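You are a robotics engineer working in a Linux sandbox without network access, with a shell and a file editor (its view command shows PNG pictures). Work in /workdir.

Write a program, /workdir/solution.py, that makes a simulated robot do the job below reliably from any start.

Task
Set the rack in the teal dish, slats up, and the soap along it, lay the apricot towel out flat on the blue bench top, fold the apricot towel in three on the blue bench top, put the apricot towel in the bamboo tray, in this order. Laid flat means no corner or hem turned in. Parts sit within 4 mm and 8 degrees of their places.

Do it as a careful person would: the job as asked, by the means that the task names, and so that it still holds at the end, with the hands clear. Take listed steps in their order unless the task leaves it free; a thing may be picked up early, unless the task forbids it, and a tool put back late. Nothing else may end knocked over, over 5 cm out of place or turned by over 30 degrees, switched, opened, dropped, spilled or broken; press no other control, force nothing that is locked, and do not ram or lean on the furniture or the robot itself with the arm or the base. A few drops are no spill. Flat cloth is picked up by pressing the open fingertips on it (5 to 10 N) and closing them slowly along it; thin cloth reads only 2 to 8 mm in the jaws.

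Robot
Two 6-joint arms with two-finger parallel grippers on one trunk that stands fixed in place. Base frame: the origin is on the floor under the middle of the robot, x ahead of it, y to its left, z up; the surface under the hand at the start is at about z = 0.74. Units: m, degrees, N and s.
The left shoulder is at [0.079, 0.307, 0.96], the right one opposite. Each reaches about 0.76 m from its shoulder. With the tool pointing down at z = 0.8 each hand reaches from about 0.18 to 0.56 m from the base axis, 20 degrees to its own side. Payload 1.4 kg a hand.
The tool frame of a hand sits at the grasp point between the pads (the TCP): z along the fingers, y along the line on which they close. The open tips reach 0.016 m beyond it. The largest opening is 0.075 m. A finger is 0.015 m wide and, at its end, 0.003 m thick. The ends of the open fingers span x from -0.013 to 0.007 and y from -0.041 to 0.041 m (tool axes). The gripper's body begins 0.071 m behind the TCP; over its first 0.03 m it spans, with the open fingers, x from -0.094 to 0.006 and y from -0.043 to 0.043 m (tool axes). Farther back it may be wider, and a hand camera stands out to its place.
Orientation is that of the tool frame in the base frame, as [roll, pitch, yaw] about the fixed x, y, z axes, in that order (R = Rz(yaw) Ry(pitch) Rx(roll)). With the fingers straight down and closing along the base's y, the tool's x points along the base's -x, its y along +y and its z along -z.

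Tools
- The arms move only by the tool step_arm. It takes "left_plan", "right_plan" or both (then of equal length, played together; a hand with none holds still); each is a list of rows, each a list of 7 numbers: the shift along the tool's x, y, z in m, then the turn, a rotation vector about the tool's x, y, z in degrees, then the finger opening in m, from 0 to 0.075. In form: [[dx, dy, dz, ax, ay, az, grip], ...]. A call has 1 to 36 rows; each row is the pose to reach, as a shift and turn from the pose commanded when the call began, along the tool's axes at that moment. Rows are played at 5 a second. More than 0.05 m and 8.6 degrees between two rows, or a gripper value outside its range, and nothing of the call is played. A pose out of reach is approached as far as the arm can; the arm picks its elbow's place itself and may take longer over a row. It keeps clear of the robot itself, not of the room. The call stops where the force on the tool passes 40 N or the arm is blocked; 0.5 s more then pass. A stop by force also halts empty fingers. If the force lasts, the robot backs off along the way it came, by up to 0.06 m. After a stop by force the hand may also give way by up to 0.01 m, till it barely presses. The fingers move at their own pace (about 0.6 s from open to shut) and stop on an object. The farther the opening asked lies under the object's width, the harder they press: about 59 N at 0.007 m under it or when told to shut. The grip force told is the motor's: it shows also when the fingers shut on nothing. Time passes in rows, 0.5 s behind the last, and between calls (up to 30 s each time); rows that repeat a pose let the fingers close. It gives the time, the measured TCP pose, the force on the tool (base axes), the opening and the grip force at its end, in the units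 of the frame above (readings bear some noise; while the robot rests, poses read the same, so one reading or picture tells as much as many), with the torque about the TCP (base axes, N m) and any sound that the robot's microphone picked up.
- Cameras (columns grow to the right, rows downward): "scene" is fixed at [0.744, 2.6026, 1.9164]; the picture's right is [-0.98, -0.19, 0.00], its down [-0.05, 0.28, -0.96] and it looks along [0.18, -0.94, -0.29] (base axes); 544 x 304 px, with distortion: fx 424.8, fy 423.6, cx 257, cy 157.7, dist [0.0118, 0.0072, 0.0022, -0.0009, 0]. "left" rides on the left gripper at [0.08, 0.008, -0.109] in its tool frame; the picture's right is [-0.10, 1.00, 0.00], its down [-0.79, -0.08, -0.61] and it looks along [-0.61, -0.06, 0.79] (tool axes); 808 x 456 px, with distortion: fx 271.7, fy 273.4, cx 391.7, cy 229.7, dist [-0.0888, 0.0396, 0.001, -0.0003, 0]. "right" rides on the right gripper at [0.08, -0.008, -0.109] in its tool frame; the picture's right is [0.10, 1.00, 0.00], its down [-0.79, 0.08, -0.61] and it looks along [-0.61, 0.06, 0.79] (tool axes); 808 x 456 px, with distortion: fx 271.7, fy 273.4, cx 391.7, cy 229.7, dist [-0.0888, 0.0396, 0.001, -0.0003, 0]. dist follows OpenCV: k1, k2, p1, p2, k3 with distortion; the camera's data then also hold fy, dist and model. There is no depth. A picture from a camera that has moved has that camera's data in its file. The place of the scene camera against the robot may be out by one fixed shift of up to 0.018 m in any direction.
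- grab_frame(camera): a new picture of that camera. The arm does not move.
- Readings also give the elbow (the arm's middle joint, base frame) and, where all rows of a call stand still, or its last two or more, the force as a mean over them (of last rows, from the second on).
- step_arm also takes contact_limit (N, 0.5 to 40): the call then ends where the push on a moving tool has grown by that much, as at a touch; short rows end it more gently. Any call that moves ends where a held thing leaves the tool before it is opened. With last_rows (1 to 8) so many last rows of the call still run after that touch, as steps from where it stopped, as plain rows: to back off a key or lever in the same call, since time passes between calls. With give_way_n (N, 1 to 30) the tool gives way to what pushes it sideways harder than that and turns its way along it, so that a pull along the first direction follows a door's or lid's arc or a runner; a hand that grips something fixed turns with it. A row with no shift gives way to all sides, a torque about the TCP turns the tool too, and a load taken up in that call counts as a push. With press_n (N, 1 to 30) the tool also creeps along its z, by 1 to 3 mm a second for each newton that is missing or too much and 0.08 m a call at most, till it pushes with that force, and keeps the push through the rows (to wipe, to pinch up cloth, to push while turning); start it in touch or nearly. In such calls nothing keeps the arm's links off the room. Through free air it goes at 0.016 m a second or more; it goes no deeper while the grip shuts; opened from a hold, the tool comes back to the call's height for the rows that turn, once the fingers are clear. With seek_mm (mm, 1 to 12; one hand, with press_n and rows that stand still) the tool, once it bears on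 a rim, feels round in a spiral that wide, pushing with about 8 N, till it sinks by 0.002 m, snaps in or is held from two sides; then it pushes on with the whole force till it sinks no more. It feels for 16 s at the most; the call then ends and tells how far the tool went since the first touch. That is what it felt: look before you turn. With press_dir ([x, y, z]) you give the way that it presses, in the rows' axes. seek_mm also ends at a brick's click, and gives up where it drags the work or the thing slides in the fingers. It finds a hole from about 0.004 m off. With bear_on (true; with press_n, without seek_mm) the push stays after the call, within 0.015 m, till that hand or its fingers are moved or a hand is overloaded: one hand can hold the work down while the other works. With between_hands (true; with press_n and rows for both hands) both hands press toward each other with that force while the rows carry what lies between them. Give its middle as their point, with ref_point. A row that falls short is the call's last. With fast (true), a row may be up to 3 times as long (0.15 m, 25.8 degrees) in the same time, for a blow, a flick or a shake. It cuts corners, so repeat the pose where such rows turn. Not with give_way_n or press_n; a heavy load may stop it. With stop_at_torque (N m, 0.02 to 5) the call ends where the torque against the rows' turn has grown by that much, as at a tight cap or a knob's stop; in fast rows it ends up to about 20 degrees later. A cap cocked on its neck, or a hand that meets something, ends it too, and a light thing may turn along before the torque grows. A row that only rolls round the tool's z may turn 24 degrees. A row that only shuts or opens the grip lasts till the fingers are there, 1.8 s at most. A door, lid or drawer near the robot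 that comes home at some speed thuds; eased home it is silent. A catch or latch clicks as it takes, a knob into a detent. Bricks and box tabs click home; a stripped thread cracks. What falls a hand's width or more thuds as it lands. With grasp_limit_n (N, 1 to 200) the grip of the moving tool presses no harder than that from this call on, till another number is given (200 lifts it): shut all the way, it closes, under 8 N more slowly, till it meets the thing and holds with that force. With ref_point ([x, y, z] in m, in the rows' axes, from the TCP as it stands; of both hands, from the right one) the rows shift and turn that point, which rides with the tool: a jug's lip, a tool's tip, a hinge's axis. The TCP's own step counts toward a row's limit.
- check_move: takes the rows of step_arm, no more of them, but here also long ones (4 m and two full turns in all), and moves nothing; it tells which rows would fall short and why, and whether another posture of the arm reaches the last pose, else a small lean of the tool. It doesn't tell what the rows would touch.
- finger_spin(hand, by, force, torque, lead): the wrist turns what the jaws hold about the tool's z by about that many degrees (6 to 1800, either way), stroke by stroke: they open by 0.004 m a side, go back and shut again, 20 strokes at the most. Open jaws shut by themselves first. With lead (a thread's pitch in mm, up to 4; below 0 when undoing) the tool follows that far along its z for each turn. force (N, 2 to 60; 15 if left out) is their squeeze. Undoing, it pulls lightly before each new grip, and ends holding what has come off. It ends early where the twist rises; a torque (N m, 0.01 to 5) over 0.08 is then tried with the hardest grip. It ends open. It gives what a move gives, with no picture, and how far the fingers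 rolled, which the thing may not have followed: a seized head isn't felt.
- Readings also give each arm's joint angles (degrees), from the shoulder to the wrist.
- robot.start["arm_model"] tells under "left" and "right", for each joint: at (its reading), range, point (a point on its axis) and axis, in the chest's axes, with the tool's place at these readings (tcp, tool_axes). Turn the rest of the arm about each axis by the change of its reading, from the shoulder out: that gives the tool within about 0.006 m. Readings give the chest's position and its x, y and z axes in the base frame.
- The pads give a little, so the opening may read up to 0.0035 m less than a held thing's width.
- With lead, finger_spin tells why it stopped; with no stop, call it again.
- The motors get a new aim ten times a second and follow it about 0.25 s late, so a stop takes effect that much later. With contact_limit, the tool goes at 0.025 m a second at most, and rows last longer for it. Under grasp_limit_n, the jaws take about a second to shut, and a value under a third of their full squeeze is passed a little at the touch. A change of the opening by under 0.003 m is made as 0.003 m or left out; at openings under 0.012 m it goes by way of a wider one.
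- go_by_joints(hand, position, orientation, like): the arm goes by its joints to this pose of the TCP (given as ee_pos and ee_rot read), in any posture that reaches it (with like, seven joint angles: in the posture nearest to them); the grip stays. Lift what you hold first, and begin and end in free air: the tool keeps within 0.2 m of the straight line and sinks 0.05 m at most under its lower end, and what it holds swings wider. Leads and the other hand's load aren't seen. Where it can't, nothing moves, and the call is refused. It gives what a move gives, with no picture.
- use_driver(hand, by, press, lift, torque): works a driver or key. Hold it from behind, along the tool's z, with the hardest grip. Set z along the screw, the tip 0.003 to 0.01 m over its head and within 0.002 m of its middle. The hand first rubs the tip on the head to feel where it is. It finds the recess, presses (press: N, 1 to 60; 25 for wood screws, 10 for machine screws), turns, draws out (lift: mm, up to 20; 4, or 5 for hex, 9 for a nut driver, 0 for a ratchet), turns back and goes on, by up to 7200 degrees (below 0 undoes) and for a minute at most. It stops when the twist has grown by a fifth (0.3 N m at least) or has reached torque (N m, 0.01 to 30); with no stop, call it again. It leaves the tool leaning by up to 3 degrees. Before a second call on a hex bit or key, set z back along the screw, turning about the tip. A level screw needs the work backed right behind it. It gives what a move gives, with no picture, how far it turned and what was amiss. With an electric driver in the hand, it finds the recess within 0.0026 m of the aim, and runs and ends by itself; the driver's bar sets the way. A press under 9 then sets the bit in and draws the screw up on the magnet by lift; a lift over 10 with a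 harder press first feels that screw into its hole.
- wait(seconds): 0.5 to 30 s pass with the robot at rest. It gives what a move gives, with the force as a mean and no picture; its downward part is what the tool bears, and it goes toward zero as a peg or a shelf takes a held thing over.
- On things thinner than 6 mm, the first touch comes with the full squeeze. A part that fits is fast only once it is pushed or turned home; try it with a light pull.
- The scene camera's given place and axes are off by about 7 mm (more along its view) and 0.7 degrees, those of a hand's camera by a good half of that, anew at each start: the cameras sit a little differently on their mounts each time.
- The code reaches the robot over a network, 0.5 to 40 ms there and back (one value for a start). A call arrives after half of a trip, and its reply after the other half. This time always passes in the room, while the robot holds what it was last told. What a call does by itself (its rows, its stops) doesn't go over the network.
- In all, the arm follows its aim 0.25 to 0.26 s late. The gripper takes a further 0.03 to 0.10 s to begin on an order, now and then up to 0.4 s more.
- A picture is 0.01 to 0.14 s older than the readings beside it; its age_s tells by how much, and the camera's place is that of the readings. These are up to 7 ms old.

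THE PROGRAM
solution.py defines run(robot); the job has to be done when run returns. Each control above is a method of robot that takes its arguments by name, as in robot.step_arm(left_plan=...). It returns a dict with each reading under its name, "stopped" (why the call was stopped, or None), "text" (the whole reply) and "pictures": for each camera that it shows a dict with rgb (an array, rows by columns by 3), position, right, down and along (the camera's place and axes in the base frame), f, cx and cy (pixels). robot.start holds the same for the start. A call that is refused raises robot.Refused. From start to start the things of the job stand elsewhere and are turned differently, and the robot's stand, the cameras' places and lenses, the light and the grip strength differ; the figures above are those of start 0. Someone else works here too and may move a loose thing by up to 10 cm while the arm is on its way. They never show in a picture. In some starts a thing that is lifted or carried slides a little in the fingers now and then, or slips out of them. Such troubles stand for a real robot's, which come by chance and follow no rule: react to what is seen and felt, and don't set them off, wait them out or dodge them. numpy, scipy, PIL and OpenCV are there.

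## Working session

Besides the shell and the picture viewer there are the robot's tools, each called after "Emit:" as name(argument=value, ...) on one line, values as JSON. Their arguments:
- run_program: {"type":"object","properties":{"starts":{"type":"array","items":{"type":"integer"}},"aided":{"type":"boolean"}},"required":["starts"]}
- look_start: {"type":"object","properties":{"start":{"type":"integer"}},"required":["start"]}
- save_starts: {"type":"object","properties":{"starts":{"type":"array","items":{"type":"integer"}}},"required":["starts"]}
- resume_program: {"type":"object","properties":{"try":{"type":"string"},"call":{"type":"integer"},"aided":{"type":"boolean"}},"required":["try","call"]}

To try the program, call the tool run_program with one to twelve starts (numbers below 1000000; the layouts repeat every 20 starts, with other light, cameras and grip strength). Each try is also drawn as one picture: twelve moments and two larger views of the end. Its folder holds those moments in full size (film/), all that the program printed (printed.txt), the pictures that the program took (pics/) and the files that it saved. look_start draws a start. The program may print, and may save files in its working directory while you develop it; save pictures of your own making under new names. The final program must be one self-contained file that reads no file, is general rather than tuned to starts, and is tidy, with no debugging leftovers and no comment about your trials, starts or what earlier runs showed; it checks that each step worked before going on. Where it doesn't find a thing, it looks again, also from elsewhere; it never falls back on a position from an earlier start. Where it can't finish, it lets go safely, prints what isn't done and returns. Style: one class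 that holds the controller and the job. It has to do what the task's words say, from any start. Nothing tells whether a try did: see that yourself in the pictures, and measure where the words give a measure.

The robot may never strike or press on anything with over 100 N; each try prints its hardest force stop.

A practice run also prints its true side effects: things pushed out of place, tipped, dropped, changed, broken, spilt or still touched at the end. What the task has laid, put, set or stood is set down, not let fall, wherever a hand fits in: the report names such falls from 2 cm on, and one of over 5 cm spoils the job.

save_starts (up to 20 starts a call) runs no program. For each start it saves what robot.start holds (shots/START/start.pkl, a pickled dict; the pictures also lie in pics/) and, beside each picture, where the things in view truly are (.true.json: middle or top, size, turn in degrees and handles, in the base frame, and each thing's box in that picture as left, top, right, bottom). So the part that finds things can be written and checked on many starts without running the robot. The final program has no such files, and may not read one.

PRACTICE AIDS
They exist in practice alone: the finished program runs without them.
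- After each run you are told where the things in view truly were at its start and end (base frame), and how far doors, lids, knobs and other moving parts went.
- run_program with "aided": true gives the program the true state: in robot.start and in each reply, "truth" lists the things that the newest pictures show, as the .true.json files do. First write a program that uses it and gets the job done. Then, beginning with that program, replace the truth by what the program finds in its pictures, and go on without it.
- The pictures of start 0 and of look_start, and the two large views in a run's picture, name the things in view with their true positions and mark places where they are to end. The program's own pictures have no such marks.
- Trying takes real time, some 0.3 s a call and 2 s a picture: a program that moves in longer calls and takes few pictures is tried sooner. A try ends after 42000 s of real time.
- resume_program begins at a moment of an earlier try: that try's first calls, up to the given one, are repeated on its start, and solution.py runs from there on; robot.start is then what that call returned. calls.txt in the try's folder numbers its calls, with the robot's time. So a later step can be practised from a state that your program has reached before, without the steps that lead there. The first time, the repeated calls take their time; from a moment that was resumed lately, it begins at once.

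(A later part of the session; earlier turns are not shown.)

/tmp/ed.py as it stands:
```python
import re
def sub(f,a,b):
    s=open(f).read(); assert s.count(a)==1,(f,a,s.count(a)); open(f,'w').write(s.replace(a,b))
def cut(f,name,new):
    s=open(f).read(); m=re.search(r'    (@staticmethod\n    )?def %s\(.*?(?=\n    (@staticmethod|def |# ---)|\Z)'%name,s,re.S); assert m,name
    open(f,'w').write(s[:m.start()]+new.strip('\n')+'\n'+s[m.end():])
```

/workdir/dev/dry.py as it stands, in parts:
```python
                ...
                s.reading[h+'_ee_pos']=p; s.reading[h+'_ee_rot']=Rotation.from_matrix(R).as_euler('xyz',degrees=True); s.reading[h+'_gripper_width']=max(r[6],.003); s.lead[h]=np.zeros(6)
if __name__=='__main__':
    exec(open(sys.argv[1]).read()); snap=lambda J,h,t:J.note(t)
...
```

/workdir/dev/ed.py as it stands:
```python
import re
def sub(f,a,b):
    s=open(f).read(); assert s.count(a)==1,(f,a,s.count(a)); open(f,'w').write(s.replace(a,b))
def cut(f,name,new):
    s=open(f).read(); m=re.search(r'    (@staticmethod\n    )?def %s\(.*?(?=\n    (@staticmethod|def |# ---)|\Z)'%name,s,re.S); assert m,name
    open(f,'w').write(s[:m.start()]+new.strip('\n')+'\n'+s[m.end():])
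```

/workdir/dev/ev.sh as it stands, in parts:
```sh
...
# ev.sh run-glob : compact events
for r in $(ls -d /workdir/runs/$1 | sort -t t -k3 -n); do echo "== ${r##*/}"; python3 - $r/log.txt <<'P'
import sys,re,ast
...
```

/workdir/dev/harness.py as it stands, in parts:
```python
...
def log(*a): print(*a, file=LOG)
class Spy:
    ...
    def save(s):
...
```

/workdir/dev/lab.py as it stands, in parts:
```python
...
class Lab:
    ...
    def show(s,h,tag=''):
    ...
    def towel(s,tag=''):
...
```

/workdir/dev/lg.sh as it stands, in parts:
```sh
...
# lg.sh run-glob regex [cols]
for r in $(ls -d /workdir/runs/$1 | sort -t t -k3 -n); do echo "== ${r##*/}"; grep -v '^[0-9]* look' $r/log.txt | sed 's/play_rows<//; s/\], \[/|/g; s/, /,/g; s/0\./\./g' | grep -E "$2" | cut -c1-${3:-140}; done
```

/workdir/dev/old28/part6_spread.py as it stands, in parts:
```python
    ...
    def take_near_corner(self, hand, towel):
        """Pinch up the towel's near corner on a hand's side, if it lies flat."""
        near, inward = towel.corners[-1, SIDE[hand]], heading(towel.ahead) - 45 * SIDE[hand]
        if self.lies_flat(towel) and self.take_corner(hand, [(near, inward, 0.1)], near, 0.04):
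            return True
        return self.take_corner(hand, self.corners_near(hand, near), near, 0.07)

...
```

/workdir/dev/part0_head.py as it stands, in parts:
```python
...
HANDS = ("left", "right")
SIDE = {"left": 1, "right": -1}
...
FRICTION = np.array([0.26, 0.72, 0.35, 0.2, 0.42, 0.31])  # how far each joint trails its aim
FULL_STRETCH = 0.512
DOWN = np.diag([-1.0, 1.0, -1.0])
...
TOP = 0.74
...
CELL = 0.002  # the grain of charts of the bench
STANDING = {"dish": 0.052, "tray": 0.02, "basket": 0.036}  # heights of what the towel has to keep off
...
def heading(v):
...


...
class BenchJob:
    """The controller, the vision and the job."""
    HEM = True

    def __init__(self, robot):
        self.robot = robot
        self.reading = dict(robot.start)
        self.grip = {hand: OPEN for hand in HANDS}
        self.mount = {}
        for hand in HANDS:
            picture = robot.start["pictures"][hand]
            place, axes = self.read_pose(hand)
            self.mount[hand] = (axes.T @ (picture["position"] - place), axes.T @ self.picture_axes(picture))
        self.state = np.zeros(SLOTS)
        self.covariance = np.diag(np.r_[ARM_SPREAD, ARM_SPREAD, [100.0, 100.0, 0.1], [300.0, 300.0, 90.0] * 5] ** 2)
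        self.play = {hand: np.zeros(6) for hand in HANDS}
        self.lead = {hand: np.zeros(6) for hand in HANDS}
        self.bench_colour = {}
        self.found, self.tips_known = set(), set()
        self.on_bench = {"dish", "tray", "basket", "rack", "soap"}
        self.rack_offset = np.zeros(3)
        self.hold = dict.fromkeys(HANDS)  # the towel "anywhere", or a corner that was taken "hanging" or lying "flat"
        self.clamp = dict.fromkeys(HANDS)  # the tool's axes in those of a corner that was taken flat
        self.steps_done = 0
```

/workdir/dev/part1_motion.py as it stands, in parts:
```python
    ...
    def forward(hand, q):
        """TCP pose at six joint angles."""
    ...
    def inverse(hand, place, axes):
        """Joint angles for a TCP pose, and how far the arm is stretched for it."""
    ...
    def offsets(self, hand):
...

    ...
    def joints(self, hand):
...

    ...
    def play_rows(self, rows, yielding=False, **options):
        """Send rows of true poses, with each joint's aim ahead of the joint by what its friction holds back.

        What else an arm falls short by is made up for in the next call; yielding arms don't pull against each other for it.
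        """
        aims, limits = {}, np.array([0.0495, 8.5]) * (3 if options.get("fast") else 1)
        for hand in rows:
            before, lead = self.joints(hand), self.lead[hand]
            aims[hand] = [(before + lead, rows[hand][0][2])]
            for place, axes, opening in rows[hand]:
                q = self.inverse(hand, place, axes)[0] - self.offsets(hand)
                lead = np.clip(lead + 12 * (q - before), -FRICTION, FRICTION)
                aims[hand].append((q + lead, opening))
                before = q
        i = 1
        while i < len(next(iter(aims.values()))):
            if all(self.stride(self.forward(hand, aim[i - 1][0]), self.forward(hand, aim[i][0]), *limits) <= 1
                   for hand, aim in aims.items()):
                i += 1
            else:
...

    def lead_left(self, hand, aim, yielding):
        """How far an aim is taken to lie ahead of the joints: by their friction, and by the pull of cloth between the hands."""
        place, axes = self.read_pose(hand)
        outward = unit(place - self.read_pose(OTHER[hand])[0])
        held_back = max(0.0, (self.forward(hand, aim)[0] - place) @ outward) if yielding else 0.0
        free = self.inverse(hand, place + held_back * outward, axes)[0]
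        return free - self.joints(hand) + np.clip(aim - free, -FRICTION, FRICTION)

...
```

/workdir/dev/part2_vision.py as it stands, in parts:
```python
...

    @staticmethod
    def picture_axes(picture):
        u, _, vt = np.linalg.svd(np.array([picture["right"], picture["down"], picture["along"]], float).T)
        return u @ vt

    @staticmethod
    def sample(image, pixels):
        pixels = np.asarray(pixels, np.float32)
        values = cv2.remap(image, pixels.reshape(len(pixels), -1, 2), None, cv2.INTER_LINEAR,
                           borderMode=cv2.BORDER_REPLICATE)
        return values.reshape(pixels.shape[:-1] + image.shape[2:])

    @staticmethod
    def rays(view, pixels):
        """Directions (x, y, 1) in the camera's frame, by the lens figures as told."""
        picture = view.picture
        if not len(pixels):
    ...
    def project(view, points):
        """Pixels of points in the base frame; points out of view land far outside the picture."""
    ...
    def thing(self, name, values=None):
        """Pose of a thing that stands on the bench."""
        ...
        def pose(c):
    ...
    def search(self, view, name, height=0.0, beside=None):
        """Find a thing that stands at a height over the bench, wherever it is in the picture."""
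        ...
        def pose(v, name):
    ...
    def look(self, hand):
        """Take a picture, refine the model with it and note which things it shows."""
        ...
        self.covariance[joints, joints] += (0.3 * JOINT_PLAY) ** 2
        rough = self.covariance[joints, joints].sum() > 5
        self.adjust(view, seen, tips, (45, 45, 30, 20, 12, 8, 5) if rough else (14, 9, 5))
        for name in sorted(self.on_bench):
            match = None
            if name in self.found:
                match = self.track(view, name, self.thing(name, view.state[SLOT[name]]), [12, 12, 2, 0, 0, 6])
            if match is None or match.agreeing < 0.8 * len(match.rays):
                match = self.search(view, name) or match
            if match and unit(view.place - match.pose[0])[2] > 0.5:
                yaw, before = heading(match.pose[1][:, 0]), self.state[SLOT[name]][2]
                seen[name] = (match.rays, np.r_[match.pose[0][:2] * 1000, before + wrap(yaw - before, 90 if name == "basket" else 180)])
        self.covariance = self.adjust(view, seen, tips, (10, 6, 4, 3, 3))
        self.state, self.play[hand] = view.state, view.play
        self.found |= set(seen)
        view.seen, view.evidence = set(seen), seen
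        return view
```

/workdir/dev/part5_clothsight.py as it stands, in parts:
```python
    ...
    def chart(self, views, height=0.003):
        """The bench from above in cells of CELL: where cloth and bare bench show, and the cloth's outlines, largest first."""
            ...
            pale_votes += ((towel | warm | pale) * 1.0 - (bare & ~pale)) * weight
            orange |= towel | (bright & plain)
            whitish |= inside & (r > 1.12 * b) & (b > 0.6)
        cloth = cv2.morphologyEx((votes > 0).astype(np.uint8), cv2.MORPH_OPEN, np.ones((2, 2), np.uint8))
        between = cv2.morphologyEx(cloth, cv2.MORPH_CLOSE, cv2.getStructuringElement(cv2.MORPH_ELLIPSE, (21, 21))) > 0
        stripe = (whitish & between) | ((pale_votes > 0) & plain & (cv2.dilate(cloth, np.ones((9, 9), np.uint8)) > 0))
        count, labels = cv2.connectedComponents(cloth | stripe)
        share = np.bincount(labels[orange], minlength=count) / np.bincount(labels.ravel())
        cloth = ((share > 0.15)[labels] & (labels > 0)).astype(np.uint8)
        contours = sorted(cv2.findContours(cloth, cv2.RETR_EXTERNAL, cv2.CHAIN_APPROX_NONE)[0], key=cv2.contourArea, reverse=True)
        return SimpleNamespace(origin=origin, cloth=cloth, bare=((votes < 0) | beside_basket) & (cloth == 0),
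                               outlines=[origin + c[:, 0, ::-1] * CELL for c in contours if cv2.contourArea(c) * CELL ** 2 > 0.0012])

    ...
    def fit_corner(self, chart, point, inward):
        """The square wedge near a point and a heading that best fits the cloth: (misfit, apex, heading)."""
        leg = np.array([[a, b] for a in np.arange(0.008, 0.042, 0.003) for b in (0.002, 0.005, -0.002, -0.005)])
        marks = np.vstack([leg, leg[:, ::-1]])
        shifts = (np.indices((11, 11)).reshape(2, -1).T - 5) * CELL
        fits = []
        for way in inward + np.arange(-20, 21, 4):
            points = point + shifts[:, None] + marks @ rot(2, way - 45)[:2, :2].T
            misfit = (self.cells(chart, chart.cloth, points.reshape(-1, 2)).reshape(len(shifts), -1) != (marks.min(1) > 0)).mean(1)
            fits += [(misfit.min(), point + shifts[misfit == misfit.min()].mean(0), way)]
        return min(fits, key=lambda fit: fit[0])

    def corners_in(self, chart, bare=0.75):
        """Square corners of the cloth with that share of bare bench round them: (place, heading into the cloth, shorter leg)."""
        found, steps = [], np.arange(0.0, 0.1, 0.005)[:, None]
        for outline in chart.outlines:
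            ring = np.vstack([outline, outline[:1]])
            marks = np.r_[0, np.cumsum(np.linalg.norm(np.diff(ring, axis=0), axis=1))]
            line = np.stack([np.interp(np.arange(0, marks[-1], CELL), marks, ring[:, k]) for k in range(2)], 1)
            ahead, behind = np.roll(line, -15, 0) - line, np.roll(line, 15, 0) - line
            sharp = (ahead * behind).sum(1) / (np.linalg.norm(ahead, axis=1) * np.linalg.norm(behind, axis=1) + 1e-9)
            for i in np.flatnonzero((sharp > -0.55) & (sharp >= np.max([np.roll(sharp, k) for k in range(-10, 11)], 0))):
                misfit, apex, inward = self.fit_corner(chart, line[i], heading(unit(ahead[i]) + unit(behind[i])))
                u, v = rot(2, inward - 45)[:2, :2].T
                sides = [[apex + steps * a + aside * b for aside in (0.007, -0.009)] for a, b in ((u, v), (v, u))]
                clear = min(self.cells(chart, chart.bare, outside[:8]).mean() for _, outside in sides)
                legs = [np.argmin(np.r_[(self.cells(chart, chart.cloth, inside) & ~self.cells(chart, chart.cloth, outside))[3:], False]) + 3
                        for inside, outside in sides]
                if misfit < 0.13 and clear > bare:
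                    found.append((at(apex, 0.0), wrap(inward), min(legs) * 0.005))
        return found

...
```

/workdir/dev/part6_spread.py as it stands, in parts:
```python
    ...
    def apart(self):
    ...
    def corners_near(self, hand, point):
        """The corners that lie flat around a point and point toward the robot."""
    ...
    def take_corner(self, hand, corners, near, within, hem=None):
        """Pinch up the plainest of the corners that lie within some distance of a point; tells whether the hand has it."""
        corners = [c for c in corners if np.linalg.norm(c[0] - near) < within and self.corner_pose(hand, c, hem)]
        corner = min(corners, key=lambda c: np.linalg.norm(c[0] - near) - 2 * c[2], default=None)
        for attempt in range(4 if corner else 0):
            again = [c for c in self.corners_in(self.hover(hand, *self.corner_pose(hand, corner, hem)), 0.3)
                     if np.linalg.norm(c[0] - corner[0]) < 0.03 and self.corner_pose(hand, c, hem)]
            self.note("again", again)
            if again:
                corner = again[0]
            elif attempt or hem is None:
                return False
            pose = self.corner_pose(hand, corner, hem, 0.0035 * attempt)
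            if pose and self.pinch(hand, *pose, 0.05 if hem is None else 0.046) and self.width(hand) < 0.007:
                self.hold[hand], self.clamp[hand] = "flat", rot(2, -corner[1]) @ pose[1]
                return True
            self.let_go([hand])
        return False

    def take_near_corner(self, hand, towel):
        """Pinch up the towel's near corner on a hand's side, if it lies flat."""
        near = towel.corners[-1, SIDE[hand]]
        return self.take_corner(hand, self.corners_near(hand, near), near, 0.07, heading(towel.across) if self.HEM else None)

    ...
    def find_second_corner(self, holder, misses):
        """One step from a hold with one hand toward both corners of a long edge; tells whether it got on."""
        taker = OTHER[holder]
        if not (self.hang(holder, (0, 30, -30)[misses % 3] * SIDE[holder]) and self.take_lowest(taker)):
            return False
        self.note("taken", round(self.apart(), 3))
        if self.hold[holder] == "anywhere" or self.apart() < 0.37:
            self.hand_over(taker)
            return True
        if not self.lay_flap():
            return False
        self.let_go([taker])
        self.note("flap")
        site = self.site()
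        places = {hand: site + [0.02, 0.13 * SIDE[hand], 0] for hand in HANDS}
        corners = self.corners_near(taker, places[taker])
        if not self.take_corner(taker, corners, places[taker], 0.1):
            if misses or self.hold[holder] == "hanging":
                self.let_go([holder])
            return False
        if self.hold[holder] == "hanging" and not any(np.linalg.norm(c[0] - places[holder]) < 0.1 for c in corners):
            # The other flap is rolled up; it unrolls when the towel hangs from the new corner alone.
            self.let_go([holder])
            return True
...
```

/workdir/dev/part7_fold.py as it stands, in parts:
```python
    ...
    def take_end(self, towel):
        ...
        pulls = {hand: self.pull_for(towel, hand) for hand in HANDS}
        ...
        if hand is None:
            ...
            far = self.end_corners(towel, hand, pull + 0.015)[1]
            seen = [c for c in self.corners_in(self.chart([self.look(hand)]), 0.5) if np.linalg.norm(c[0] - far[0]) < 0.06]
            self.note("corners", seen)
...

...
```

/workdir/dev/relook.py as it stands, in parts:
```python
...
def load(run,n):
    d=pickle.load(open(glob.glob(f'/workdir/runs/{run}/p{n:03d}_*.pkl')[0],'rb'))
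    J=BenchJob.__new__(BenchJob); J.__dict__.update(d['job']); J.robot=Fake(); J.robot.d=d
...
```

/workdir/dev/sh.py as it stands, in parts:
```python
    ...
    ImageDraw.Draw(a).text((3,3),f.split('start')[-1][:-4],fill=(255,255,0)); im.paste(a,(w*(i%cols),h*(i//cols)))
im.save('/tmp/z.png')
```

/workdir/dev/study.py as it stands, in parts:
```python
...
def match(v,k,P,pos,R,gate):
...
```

```bash
cd /workdir/dev; export PYTHONPATH=$PYTHONPATH:.; cat > /tmp/p.py <<'E'
from ed import *
sub('part5_clothsight.py','def corners_in(self, chart, bare=0.75):','def corners_in(self, chart, bare=0.5):')
sub('part6_spread.py','hem)), 0.3)','hem)), 0.2)')
sub('part7_fold.py','self.chart([self.look(hand)]), 0.5)','self.chart([self.look(hand)]))')
sub('part6_spread.py','places = {hand: site + [0.02, 0.13 * SIDE[hand], 0] for hand in HANDS}','places = {hand: site + [0.06, 0.125 * SIDE[hand], 0] for hand in HANDS}')
sub('part6_spread.py','self.corners_near(taker, places[taker])','self.corners_near(taker, places[taker] - [0.02, 0, 0])')
sub('part6_spread.py','self.apart() < 0.37','self.apart() < 0.42')
sub('part2_vision.py','''                match = self.search(view, name) or match
            if match and unit''','''                match = self.search(view, name) or match
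            if match and name in self.found and name in STANDING and np.linalg.norm(match.pose[0] - self.thing(name)[0]) > 0.14:
                continue  # nothing is moved that far; it is something of the same colour
            if match and unit''')
sub('part1_motion.py','''                q = self.inverse(hand, place, axes)[0] - self.offsets(hand)
                lead =''','''                q = self.bent(self.inverse(hand, place, axes)[0] - self.offsets(hand), LEAST_BEND)
                lead =''')
sub('part1_motion.py','''        for hand in rows:
            before, lead''','''        for hand in rows:
            self.free_elbow(hand)
            before, lead''')
sub('part1_motion.py','''    def lead_left(self''','''    @staticmethod
    def bent(q, least):
        """Joint angles with the elbow bent by that much at least, and the hand turned as before."""
        return q + max(0.0, least - q[2]) * np.array([0, -0.5, 1, -0.5, 0, 0])

    def free_elbow(self, hand):
        """Bend an elbow again that has gone through the straight arm; rows can't do that."""
        if self.reading[hand + "_joint angles"][3] < 16:
            q = self.bent(self.joints(hand), LEAST_BEND + 10)
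            place, axes = self.forward(hand, q)
            self.reading.update(self.robot.go_by_joints(
                hand=hand, position=place.tolist(), like=np.insert(q, 2, 0.0).tolist(),
                orientation=Rotation.from_matrix(axes).as_euler("xyz", degrees=True).tolist()))
            self.lead[hand] = np.zeros(6)

    def lead_left(self''')
sub('part0_head.py','FULL_STRETCH = 0.512','FULL_STRETCH, LEAST_BEND = 0.512, 27.0')
E
python3 /tmp/p.py; ./build.sh; cat > /tmp/c3.py <<'E'
from relook import *
import re
from PIL import Image,ImageDraw
J=BenchJob.__new__(BenchJob); D={(d['run'],d['n']):d for d in pickle.load(open(sys.argv[1],'rb'))}
LONG=dict(A='D',D='A',B='C',C='B'); show=[]; ok=0
for r in sorted(glob.glob('/workdir/runs/'+sys.argv[2])):
    run=r.split('/')[-1]
    for l in open(r+'/log.txt'):
        m=re.search(r'## flap (\d+) ([LR])(\w)(\d+)',l)
        if not m or int(m.group(4))>45: continue
        d=next((D[run,n] for n in range(int(m.group(1)),int(m.group(1))+5) if (run,n) in D),None)
        k=d['K']['ABCD'.index(LONG[m.group(3)])]; cs=[c for c in J.corners_in(d['chart']) if abs(c[1])<100]
        e=min([np.linalg.norm((c[0]-k)[:2]) for c in cs]+[1])
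        if e<.016: ok+=1
        else: show.append((d,k,LONG[m.group(3)]))
print(ok,len(show))
im=Image.new('RGB',(260*6,260*2*((len(show)+5)//6)))
for j,(d,k,t) in enumerate(show):
    c=d['chart']; a=np.zeros((*c.cloth.shape,3),np.uint8); a[c.cloth>0]=(240,140,60); a[c.bare]=(70,110,150)
    m=np.round((k[:2]-c.origin)/CELL).astype(int); a[m[0],m[1]]=(0,255,0); a=np.pad(a,((70,70),(70,70),(0,0))); m+=70
    b=Image.fromarray(cv2.resize(a[m[0]-43:m[0]+43,m[1]-43:m[1]+43][::-1,::-1],None,fx=3,fy=3,interpolation=0)); ImageDraw.Draw(b).text((1,1),f"{d['run'][-3:]}/{d['n']} {t} z{(k[2]-TOP)*1e3:.0f}",fill=(255,255,255)); im.paste(b,(260*(j%6),520*(j//6)))
    JJ,v,T=load(d['run'],d['n']); g=(np.indices((258,258)).reshape(2,-1).T-129)*-CELL/3+k[:2]
    im.paste(Image.fromarray(JJ.sample(v.picture['rgb'],JJ.project(v,np.c_[g,np.full(len(g),TOP+.003)]).reshape(258,258,2))),(260*(j%6),520*(j//6)+260))
im.save('/tmp/z.png')
E
python3 /tmp/c3.py /tmp/charts35.pkl '035*'
```

```text
36 11
```

View /tmp/z.png

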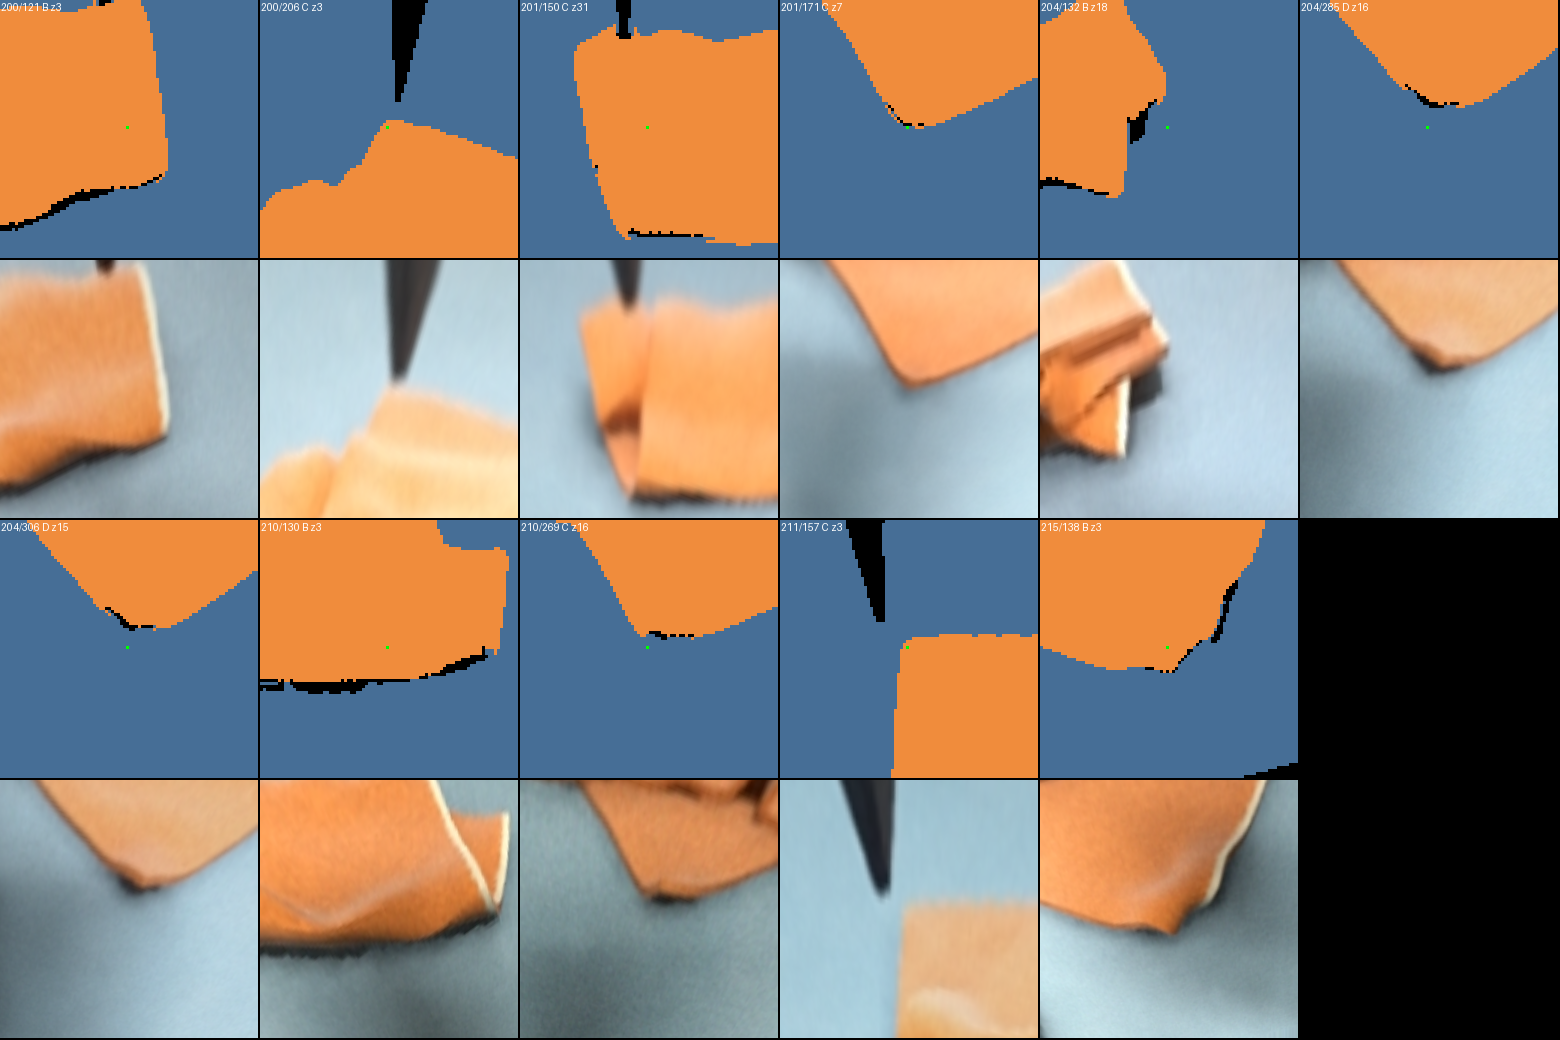

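```bash
cd /workdir/dev; export PYTHONPATH=$PYTHONPATH:.; cat > /tmp/c4.py <<'E'
from relook import *
import re,itertools,core
from multiprocessing import Pool
D=pickle.load(open('/tmp/charts35.pkl','rb'))
src=open('part5_clothsight.py').read()
def ev(a):
    lo,hi,sh,mis,wide,close=a
    s=src.replace('np.arange(0.008, 0.042, 0.003)',f'np.arange({lo},{hi},0.003)').replace('(np.indices((11, 11)).reshape(2, -1).T - 5)',f'(np.indices(({2*sh+1},)*2).reshape(2, -1).T - {sh})').replace('misfit < 0.13',f'misfit < {mis}').replace('[[a, b] for a',f'[[a, b-{wide}*(a-0.025)] for a')
    g=dict(core.__dict__); exec('class X(BenchJob):\n'+s,g); J=g['X'].__new__(g['X']); hit=fp=miss=0; errs=[]
    for d in D:
        c=d['chart']
        if close:
            c=SimpleNamespace(**c.__dict__); c.cloth=cv2.morphologyEx(c.cloth,cv2.MORPH_CLOSE,np.ones((3,3),np.uint8)); c.outlines=[c.origin+k[:,0,::-1]*CELL for k in cv2.findContours(c.cloth,cv2.RETR_EXTERNAL,cv2.CHAIN_APPROX_NONE)[0] if cv2.contourArea(k)*CELL**2>.0012]
        cs=J.corners_in(c,.5 if d['tag']=='corners' else .2); K=d['K']
        for i in range(4):
            if K[i,2]<TOP+.018 and np.linalg.norm((K[i]-d['tip'])[:2])<(.2 if d['tag']=='corners' else .09):
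                e=min([np.linalg.norm((x[0]-K[i])[:2]) for x in cs]+[1])
                if e<.016: hit+=1; errs.append(e)
                else: miss+=1
        fp+=sum(np.linalg.norm((K-x[0])[:,:2],axis=1).min()>.02 and abs(x[1])<100 and np.linalg.norm((x[0]-d['tip'])[:2])<.2 for x in cs)
    return a,hit,miss,fp,round(np.mean(errs),4)
if __name__=='__main__':
    for r in Pool(2).imap(ev,[(.008,.042,5,.13,0,0),(.008,.042,5,.13,0,1),(.014,.05,6,.13,0,1),(.017,.055,7,.13,0,1),(.014,.05,6,.16,0,1),(.014,.05,6,.13,.05,1),(.017,.055,7,.16,.05,1),(.011,.046,6,.16,.05,1)]): print(r)
E
time python3 /tmp/c4.py
```

```text
((0.008, 0.042, 5, 0.13, 0, 0), 116, 19, np.int64(19), np.float64(0.0058))
((0.008, 0.042, 5, 0.13, 0, 1), 117, 18, np.int64(19), np.float64(0.0059))
((0.014, 0.05, 6, 0.13, 0, 1), 115, 20, np.int64(16), np.float64(0.006))
((0.017, 0.055, 7, 0.13, 0, 1), 114, 21, np.int64(13), np.float64(0.0063))
((0.014, 0.05, 6, 0.16, 0, 1), 118, 17, np.int64(19), np.float64(0.0061))
((0.014, 0.05, 6, 0.13, 0.05, 1), 116, 19, np.int64(14), np.float64(0.0061))
((0.017, 0.055, 7, 0.16, 0.05, 1), 117, 18, np.int64(16), np.float64(0.0063))
((0.011, 0.046, 6, 0.16, 0.05, 1), 117, 18, np.int64(22), np.float64(0.0059))
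real	1m1.459s
user	1m49.904s
sys	0m9.861s
```

```bash
cd /workdir/dev; export PYTHONPATH=$PYTHONPATH:.; cat > /tmp/p.py <<'E'
from ed import *
sub('part5_clothsight.py','np.arange(0.008, 0.042, 0.003)','np.arange(0.014, 0.05, 0.003)')
sub('part5_clothsight.py','(np.indices((11, 11)).reshape(2, -1).T - 5)','(np.indices((13, 13)).reshape(2, -1).T - 6)')
sub('part5_clothsight.py','misfit < 0.13','misfit < 0.15')
sub('part5_clothsight.py','''        cloth = ((share > 0.15)[labels] & (labels > 0)).astype(np.uint8)
''','''        cloth = cv2.morphologyEx(((share > 0.15)[labels] & (labels > 0)).astype(np.uint8), cv2.MORPH_CLOSE, np.ones((3, 3), np.uint8))
''')
sub('part6_spread.py',', near, 0.07, heading(towel.across) if self.HEM else None)',', near, 0.07)')
sub('part0_head.py','    HEM = True\n','')
E
python3 /tmp/p.py; ./build.sh; for s in 202 213 200 201; do echo == $s; grep -E '## (pulls|end|stroke|FOLD)' ../runs/035_start$s/log.txt | sed 's/, /,/g; s/\],\[/|/g' | cut -c1-175; done; python3 /tmp/e5.py .012 '035*202:217' '035*200:307' '035*201:260' '035*211:356' '035*215:231'
```

```text
== 202
  ## pulls 185 {'left': np.float64(0.0),'right': None} [[456,-274,3|715,-285,9|713,160,3|458,150,4]] 0.98
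  ## end 201 0.099 [ 0.56 -0.02  0.74] LC10 RD20 [[457,-274,3|723,-268,9|686,151,6|465,120,17]] 0.97
  ## stroke 202 LC10 RD19 [[454,-260,3|719,-253,9|694,130,103|478,97,104]] box [[505,138|454,-260|719,-253|708,125]] top 121 0.91
  ## stroke 203 LC11 RD18 [[466,-221,3|727,-188,9|692,83,269|490,-8,279]] box [[524,44|466,-221|727,-188|705,74]] top 294 0.6
  ## stroke 204 LC11 RD17 [[444,-103,19|657,42,7|653,83,428|495,-74,425]] box [[444,-103|447,-109|663,90|661,92]] top 441 0.12
  ## stroke 205 LC10 RD15 [[554,-196,76|602,62,49|606,75,489|550,-137,480]] box [[554,-196|561,-197|618,76|599,80]] top 493 0.13
  ## stroke 206 LC9 RD15 [[616,-217,53|672,40,29|654,59,467|600,-151,455]] box [[616,-217|623,-216|665,64|654,59]] top 467 0.12
  ## stroke 207 LC10 RD18 [[592,-236,3|678,14,9|525,97,309|467,-116,312]] box [[488,-185|592,-236|678,14|526,102]] top 330 0.42
  ## stroke 208 LC9 RD17 [[592,-236,3|678,14,9|650,66,147|597,-149,163]] box [[455,-184|592,-236|652,71|507,80]] top 180 0.42
  ## stroke 209 LC14 RD20 [[592,-236,3|676,15,9|541,95,31|479,-119,34]] box [[454,-184|592,-236|676,15|545,101]] top 52 0.42
  ## stroke 211 [[592,-236,3|676,15,9|538,102,8|447,-110,22]] box [[454,-184|592,-236|676,15|538,102]] top 34 0.43
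  ## FOLD 217 337 False [0 2 7] 0 0 | [ 1  3 30] 0 0
== 213
  ## pulls 320 {'left': None,'right': np.float64(0.06)} [[525,-126,3|783,-144,3|783,304,3|530,303,4]] 0.98
  ## end 340 0.102 [0.62 0.03 0.74] LA24 RB20 [[463,-88,13|688,-168,21|794,255,3|532,298,4]] 0.97
  ## stroke 341 LA24 RB17 [[471,-76,94|703,-116,110|787,244,3|526,287,4]] box [[465,-74|703,-116|787,244|526,287]] top 110 0.88
  ## stroke 342 LA23 RB19 [[487,23,267|703,-75,268|769,190,3|515,257,4]] box [[478,22|703,-75|769,190|515,257]] top 284 0.64
  ## FOLD 343 457 False [-1 -2  7] 0 0 | [-3 -2 30] 0 0
== 200
  ## pulls 267 {'left': np.float64(0.0),'right': None} [[476,-238,5|725,-237,17|726,208,3|473,195,7]] 0.98
  ## end 291 0.11 [ 0.575 -0.02   0.74 ] LC6 RD9 [[473,-217,3|735,-215,17|701,197,3|485,169,13]] 0.94
  ## stroke 292 LC7 RD9 [[480,-217,3|741,-202,17|707,176,90|495,150,100]] box [[511,170|480,-217|741,-202|731,166]] top 119 0.89
  ## stroke 293 LC8 RD8 [[508,-154,3|767,-118,17|703,127,269|512,40,272]] box [[520,63|508,-154|767,-118|726,130]] top 288 0.57
  ## stroke 294 LC8 RD6 [[552,-81,12|713,109,29|662,107,431|516,-44,424]] box [[509,-48|552,-81|713,109|687,132]] top 443 0.13
  ## stroke 295 LC7 RD4 [[602,-159,68|659,87,80|615,75,486|569,-131,477]] box [[556,-132|602,-159|659,87|627,99]] top 493 0.12
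  ## stroke 296 LC10 RD4 [[645,-188,45|717,56,45|674,59,451|618,-145,452]] box [[605,-145|645,-188|717,56|678,73]] top 461 0.12
  ## stroke 297 LC7 RD6 [[630,-192,4|700,58,17|544,92,291|487,-111,303]] box [[482,-109|630,-192|700,58|555,118]] top 318 0.42
  ## stroke 298 LC8 RD6 [[630,-192,4|700,58,17|659,65,139|608,-145,147]] box [[470,-139|630,-192|700,58|546,116]] top 164 0.4
  ## stroke 299 LC7 RD7 [[630,-192,4|699,59,17|547,93,21|488,-113,19]] box [[470,-139|630,-192|699,59|545,116]] top 37 0.41
  ## stroke 301 [[630,-192,4|699,59,17|527,103,11|475,-114,14]] box [[470,-139|630,-192|699,59|545,116]] top 35 0.41
  ## FOLD 307 519 True [0 1 7] 1 0 | [ 0  1 30] 1 0
== 201
  ## pulls 228 {'left': None,'right': np.float64(0.0)} [[704,-152,3|444,-133,3|446,290,10|703,296,3]] 0.97
  ## end 244 0.103 [0.56 0.02 0.74] LB18 RA9 [[673,-141,4|454,-107,3|455,289,8|718,264,3]] 0.94
  ## stroke 245 LB19 RA8 [[684,-114,100|467,-92,90|455,280,8|717,253,3]] box [[486,-114|688,-112|717,253|455,280]] top 125 0.88
  ## stroke 246 LB20 RA7 [[680,-69,274|482,18,260|472,222,8|729,174,3]] box [[496,-4|681,-71|729,174|472,222]] top 298 0.54
  ## stroke 247 LB18 RA5 [[647,-76,425|489,71,421|489,150,34|595,-74,23]] box [[483,146|644,-85|657,-76|489,150]] top 455 0.1
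  ## stroke 248 LB15 RA5 [[604,-77,483|555,129,465|571,179,83|605,-74,83]] box [[567,179|598,-92|621,-74|571,179]] top 494 0.12
  ## stroke 249 LB13 RA3 [[653,-60,464|607,144,444|627,189,62|642,-59,66]] box [[594,155|647,-76|670,-59|627,190]] top 473 0.11
  ## stroke 250 LB17 RA4 [[523,-92,311|462,110,294|574,181,8|644,-72,3]] box [[479,157|526,-105|644,-72|574,181]] top 330 0.36
  ## stroke 251 LB14 RA3 [[646,-62,154|597,143,151|574,181,8|644,-72,3]] box [[448,149|520,-104|668,-56|574,181]] top 179 0.35
  ## stroke 252 LB17 RA7 [[534,-93,26|469,119,12|574,182,5|644,-72,3]] box [[448,149|520,-104|645,-73|575,183]] top 49 0.34
  ## stroke 254 [[503,-114,3|439,118,3|574,181,5|644,-72,3]] box [[448,149|503,-114|646,-73|575,183]] top 35 0.36
  ## FOLD 260 445 True [1 1 7] 0 0 | [ 1  0 30] -1 0
```

View /tmp/z.png

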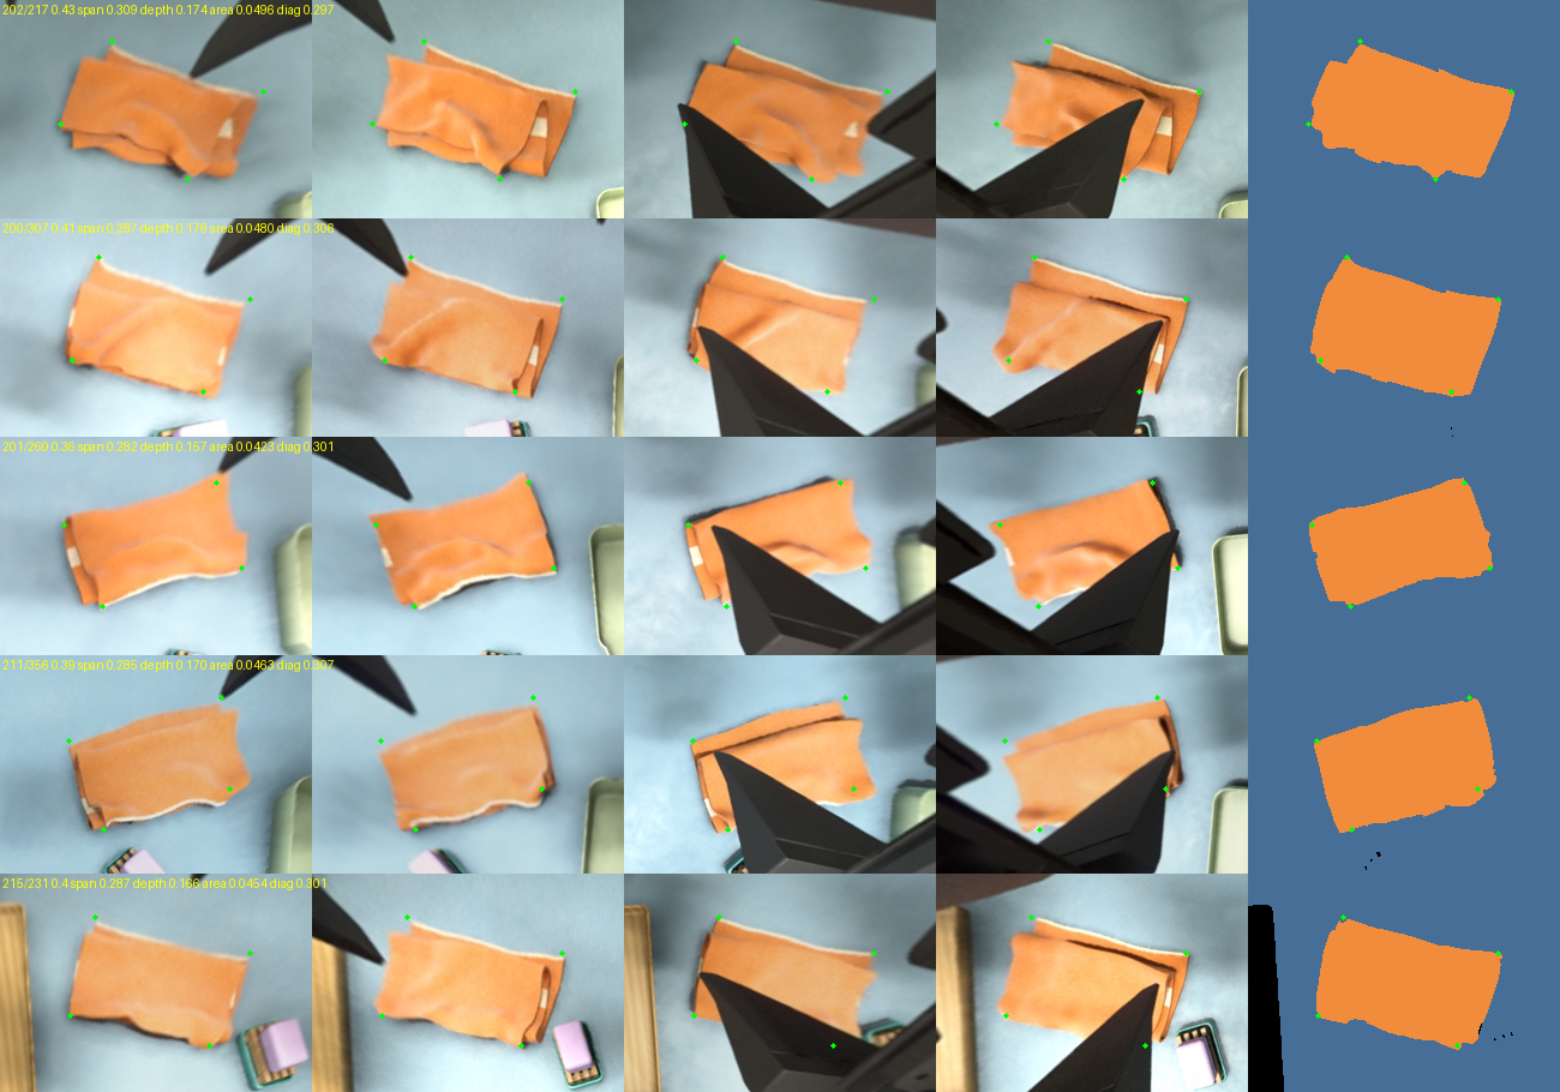

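```bash
cd /workdir/dev; ls ../runs/*/p*stroke*.pkl | sed 's/.*runs.//' | awk -F/ '{a[$1]=a[$1]" "substr($2,2,3)} END{for(k in a) print k,a[k]}' | sort; cat /tmp/m.py; for s in 209 211 215; do echo == $s; grep -E '## (end|stroke)' ../runs/035_start$s/log.txt | sed 's/, /,/g; s/\],\[/|/g' | sed -n '1p;5,10p' | cut -c1-165; done
```

```text
026_start147  178 180 182 184
028_start147  189 191 193
030_start147  191 193 195 197 199 201 203 205 208
def main(J):
    J.let_go(HANDS,0.05); J.note('flat'); STANDING["rack"]=0.0; site=J.site(); J.site=site.copy
    t=J.find_towel()
    f=J.fold(t); log('FOLDED',f is not None)
    if f is None: return
    log('TRAY',J.put_in_tray(f))
def run(robot):
    J = begin(robot,('021_start147',160))
    for k in ('FOLD','ROLL','END','LIMIT','ROUNDS'): J.__dict__.pop(k,None)
    J.SNAP={k:['left'] for k in ('over tray','down')}; J.clamp=dict.fromkeys(HANDS); J.hold=dict.fromkeys(HANDS,'flat')
    base=J.LAYS[0][1]
    relift=base[:-1]+[(-.095,0,.025),(-.085,0,.075),(-.105,0,.06),(-.1,0,.022)]
    J.LAYS=[(0,base),(-25,base),(0,relift),(0,base)]
    try: main(J)
    except Exception: print(traceback.format_exc()[-600:])
    done(J)
== 209
  ## end 254 0.107 [ 0.56 -0.02  0.74] LD15 RC6 [[716,-277,7|450,-275,3|468,127,19|690,141,2]] 0.97
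  ## stroke 258 LD13 RC3 [[646,116,82|571,-139,65|556,-129,476|611,78,489]] box [[545,-135|565,-149|646,116|638,117]] top 500 0.12
  ## stroke 259 LD12 RC3 [[700,92,55|627,-163,43|604,-144,453|661,63,462]] box [[592,-149|633,-162|700,92|654,76]] top 473 0.12
  ## stroke 260 LD12 RC6 [[684,77,7|613,-177,3|469,-106,305|528,100,298]] box [[471,-123|613,-177|684,77|532,110]] top 322 0.41
  ## stroke 261 LD11 RC7 [[683,77,7|613,-177,3|595,-143,152|660,65,153]] box [[471,-141|613,-177|683,77|534,113]] top 169 0.37
  ## stroke 262 LD11 RC8 [[683,78,7|613,-177,3|476,-110,21|538,99,23]] box [[471,-141|613,-177|683,78|532,113]] top 43 0.38
  ## stroke 264 [[683,78,7|613,-177,3|462,-120,10|537,106,23]] box [[471,-141|613,-177|683,78|533,113]] top 39 0.38
== 211
  ## end 340 0.101 [0.62 0.03 0.74] LB24 RA9 [[684,-168,3|475,-121,3|529,279,3|790,226,3]] 0.96
  ## stroke 344 LB19 RA6 [[662,-61,494|623,138,466|630,155,73|745,-60,111]] box [[616,161|652,-73|746,-58|629,168]] top 506 0.12
  ## stroke 345 LB19 RA6 [[714,-45,466|672,153,433|688,164,40|795,-46,83]] box [[663,176|703,-57|796,-44|677,182]] top 477 0.12
  ## stroke 346 LB22 RA9 [[580,-75,303|534,122,286|671,190,3|735,-67,3]] box [[539,141|579,-85|735,-67|671,190]] top 318 0.41
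  ## stroke 347 LB19 RA10 [[707,-43,159|659,155,130|668,189,3|737,-67,3]] box [[524,156|594,-99|737,-67|668,189]] top 174 0.38
  ## stroke 348 LB15 RA12 [[592,-74,19|527,128,15|661,190,3|736,-65,3]] box [[512,151|594,-99|736,-65|661,190]] top 35 0.39
  ## stroke 350 [[582,-78,19|515,132,20|661,189,3|734,-65,3]] box [[513,153|575,-89|734,-65|661,189]] top 34 0.39
== 215
  ## end 215 0.105 [0.56 0.09 0.74] LC9 RD18 [[547,-315,6|806,-252,6|676,146,3|466,87,19]] 0.97
  ## stroke 219 LC5 RD15 [[584,-52,59|612,210,74|591,185,494|550,-30,472]] box [[538,-34|585,-54|612,210|602,209]] top 504 0.11
  ## stroke 220 LC5 RD14 [[636,-78,35|672,183,42|647,169,462|602,-40,447]] box [[590,-43|637,-79|672,183|633,160]] top 472 0.11
  ## stroke 221 LC8 RD18 [[613,-88,4|673,169,6|514,201,307|474,-10,301]] box [[469,-10|613,-88|673,169|523,213]] top 320 0.4
  ## stroke 222 LC9 RD14 [[613,-88,4|673,169,6|643,170,157|598,-46,156]] box [[469,-49|613,-88|673,169|517,213]] top 172 0.38
  ## stroke 223 LC6 RD20 [[613,-88,5|673,170,6|523,201,25|477,-14,29]] box [[469,-49|613,-88|673,170|516,213]] top 46 0.39
  ## stroke 225 [[613,-88,4|673,170,6|508,213,13|458,-19,5]] box [[469,-49|613,-88|673,170|508,213]] top 33 0.4
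```

```bash
cd /workdir/dev; python3 sh.py 3 530 '030_start147:191~208'
```

```text
(no output)
```

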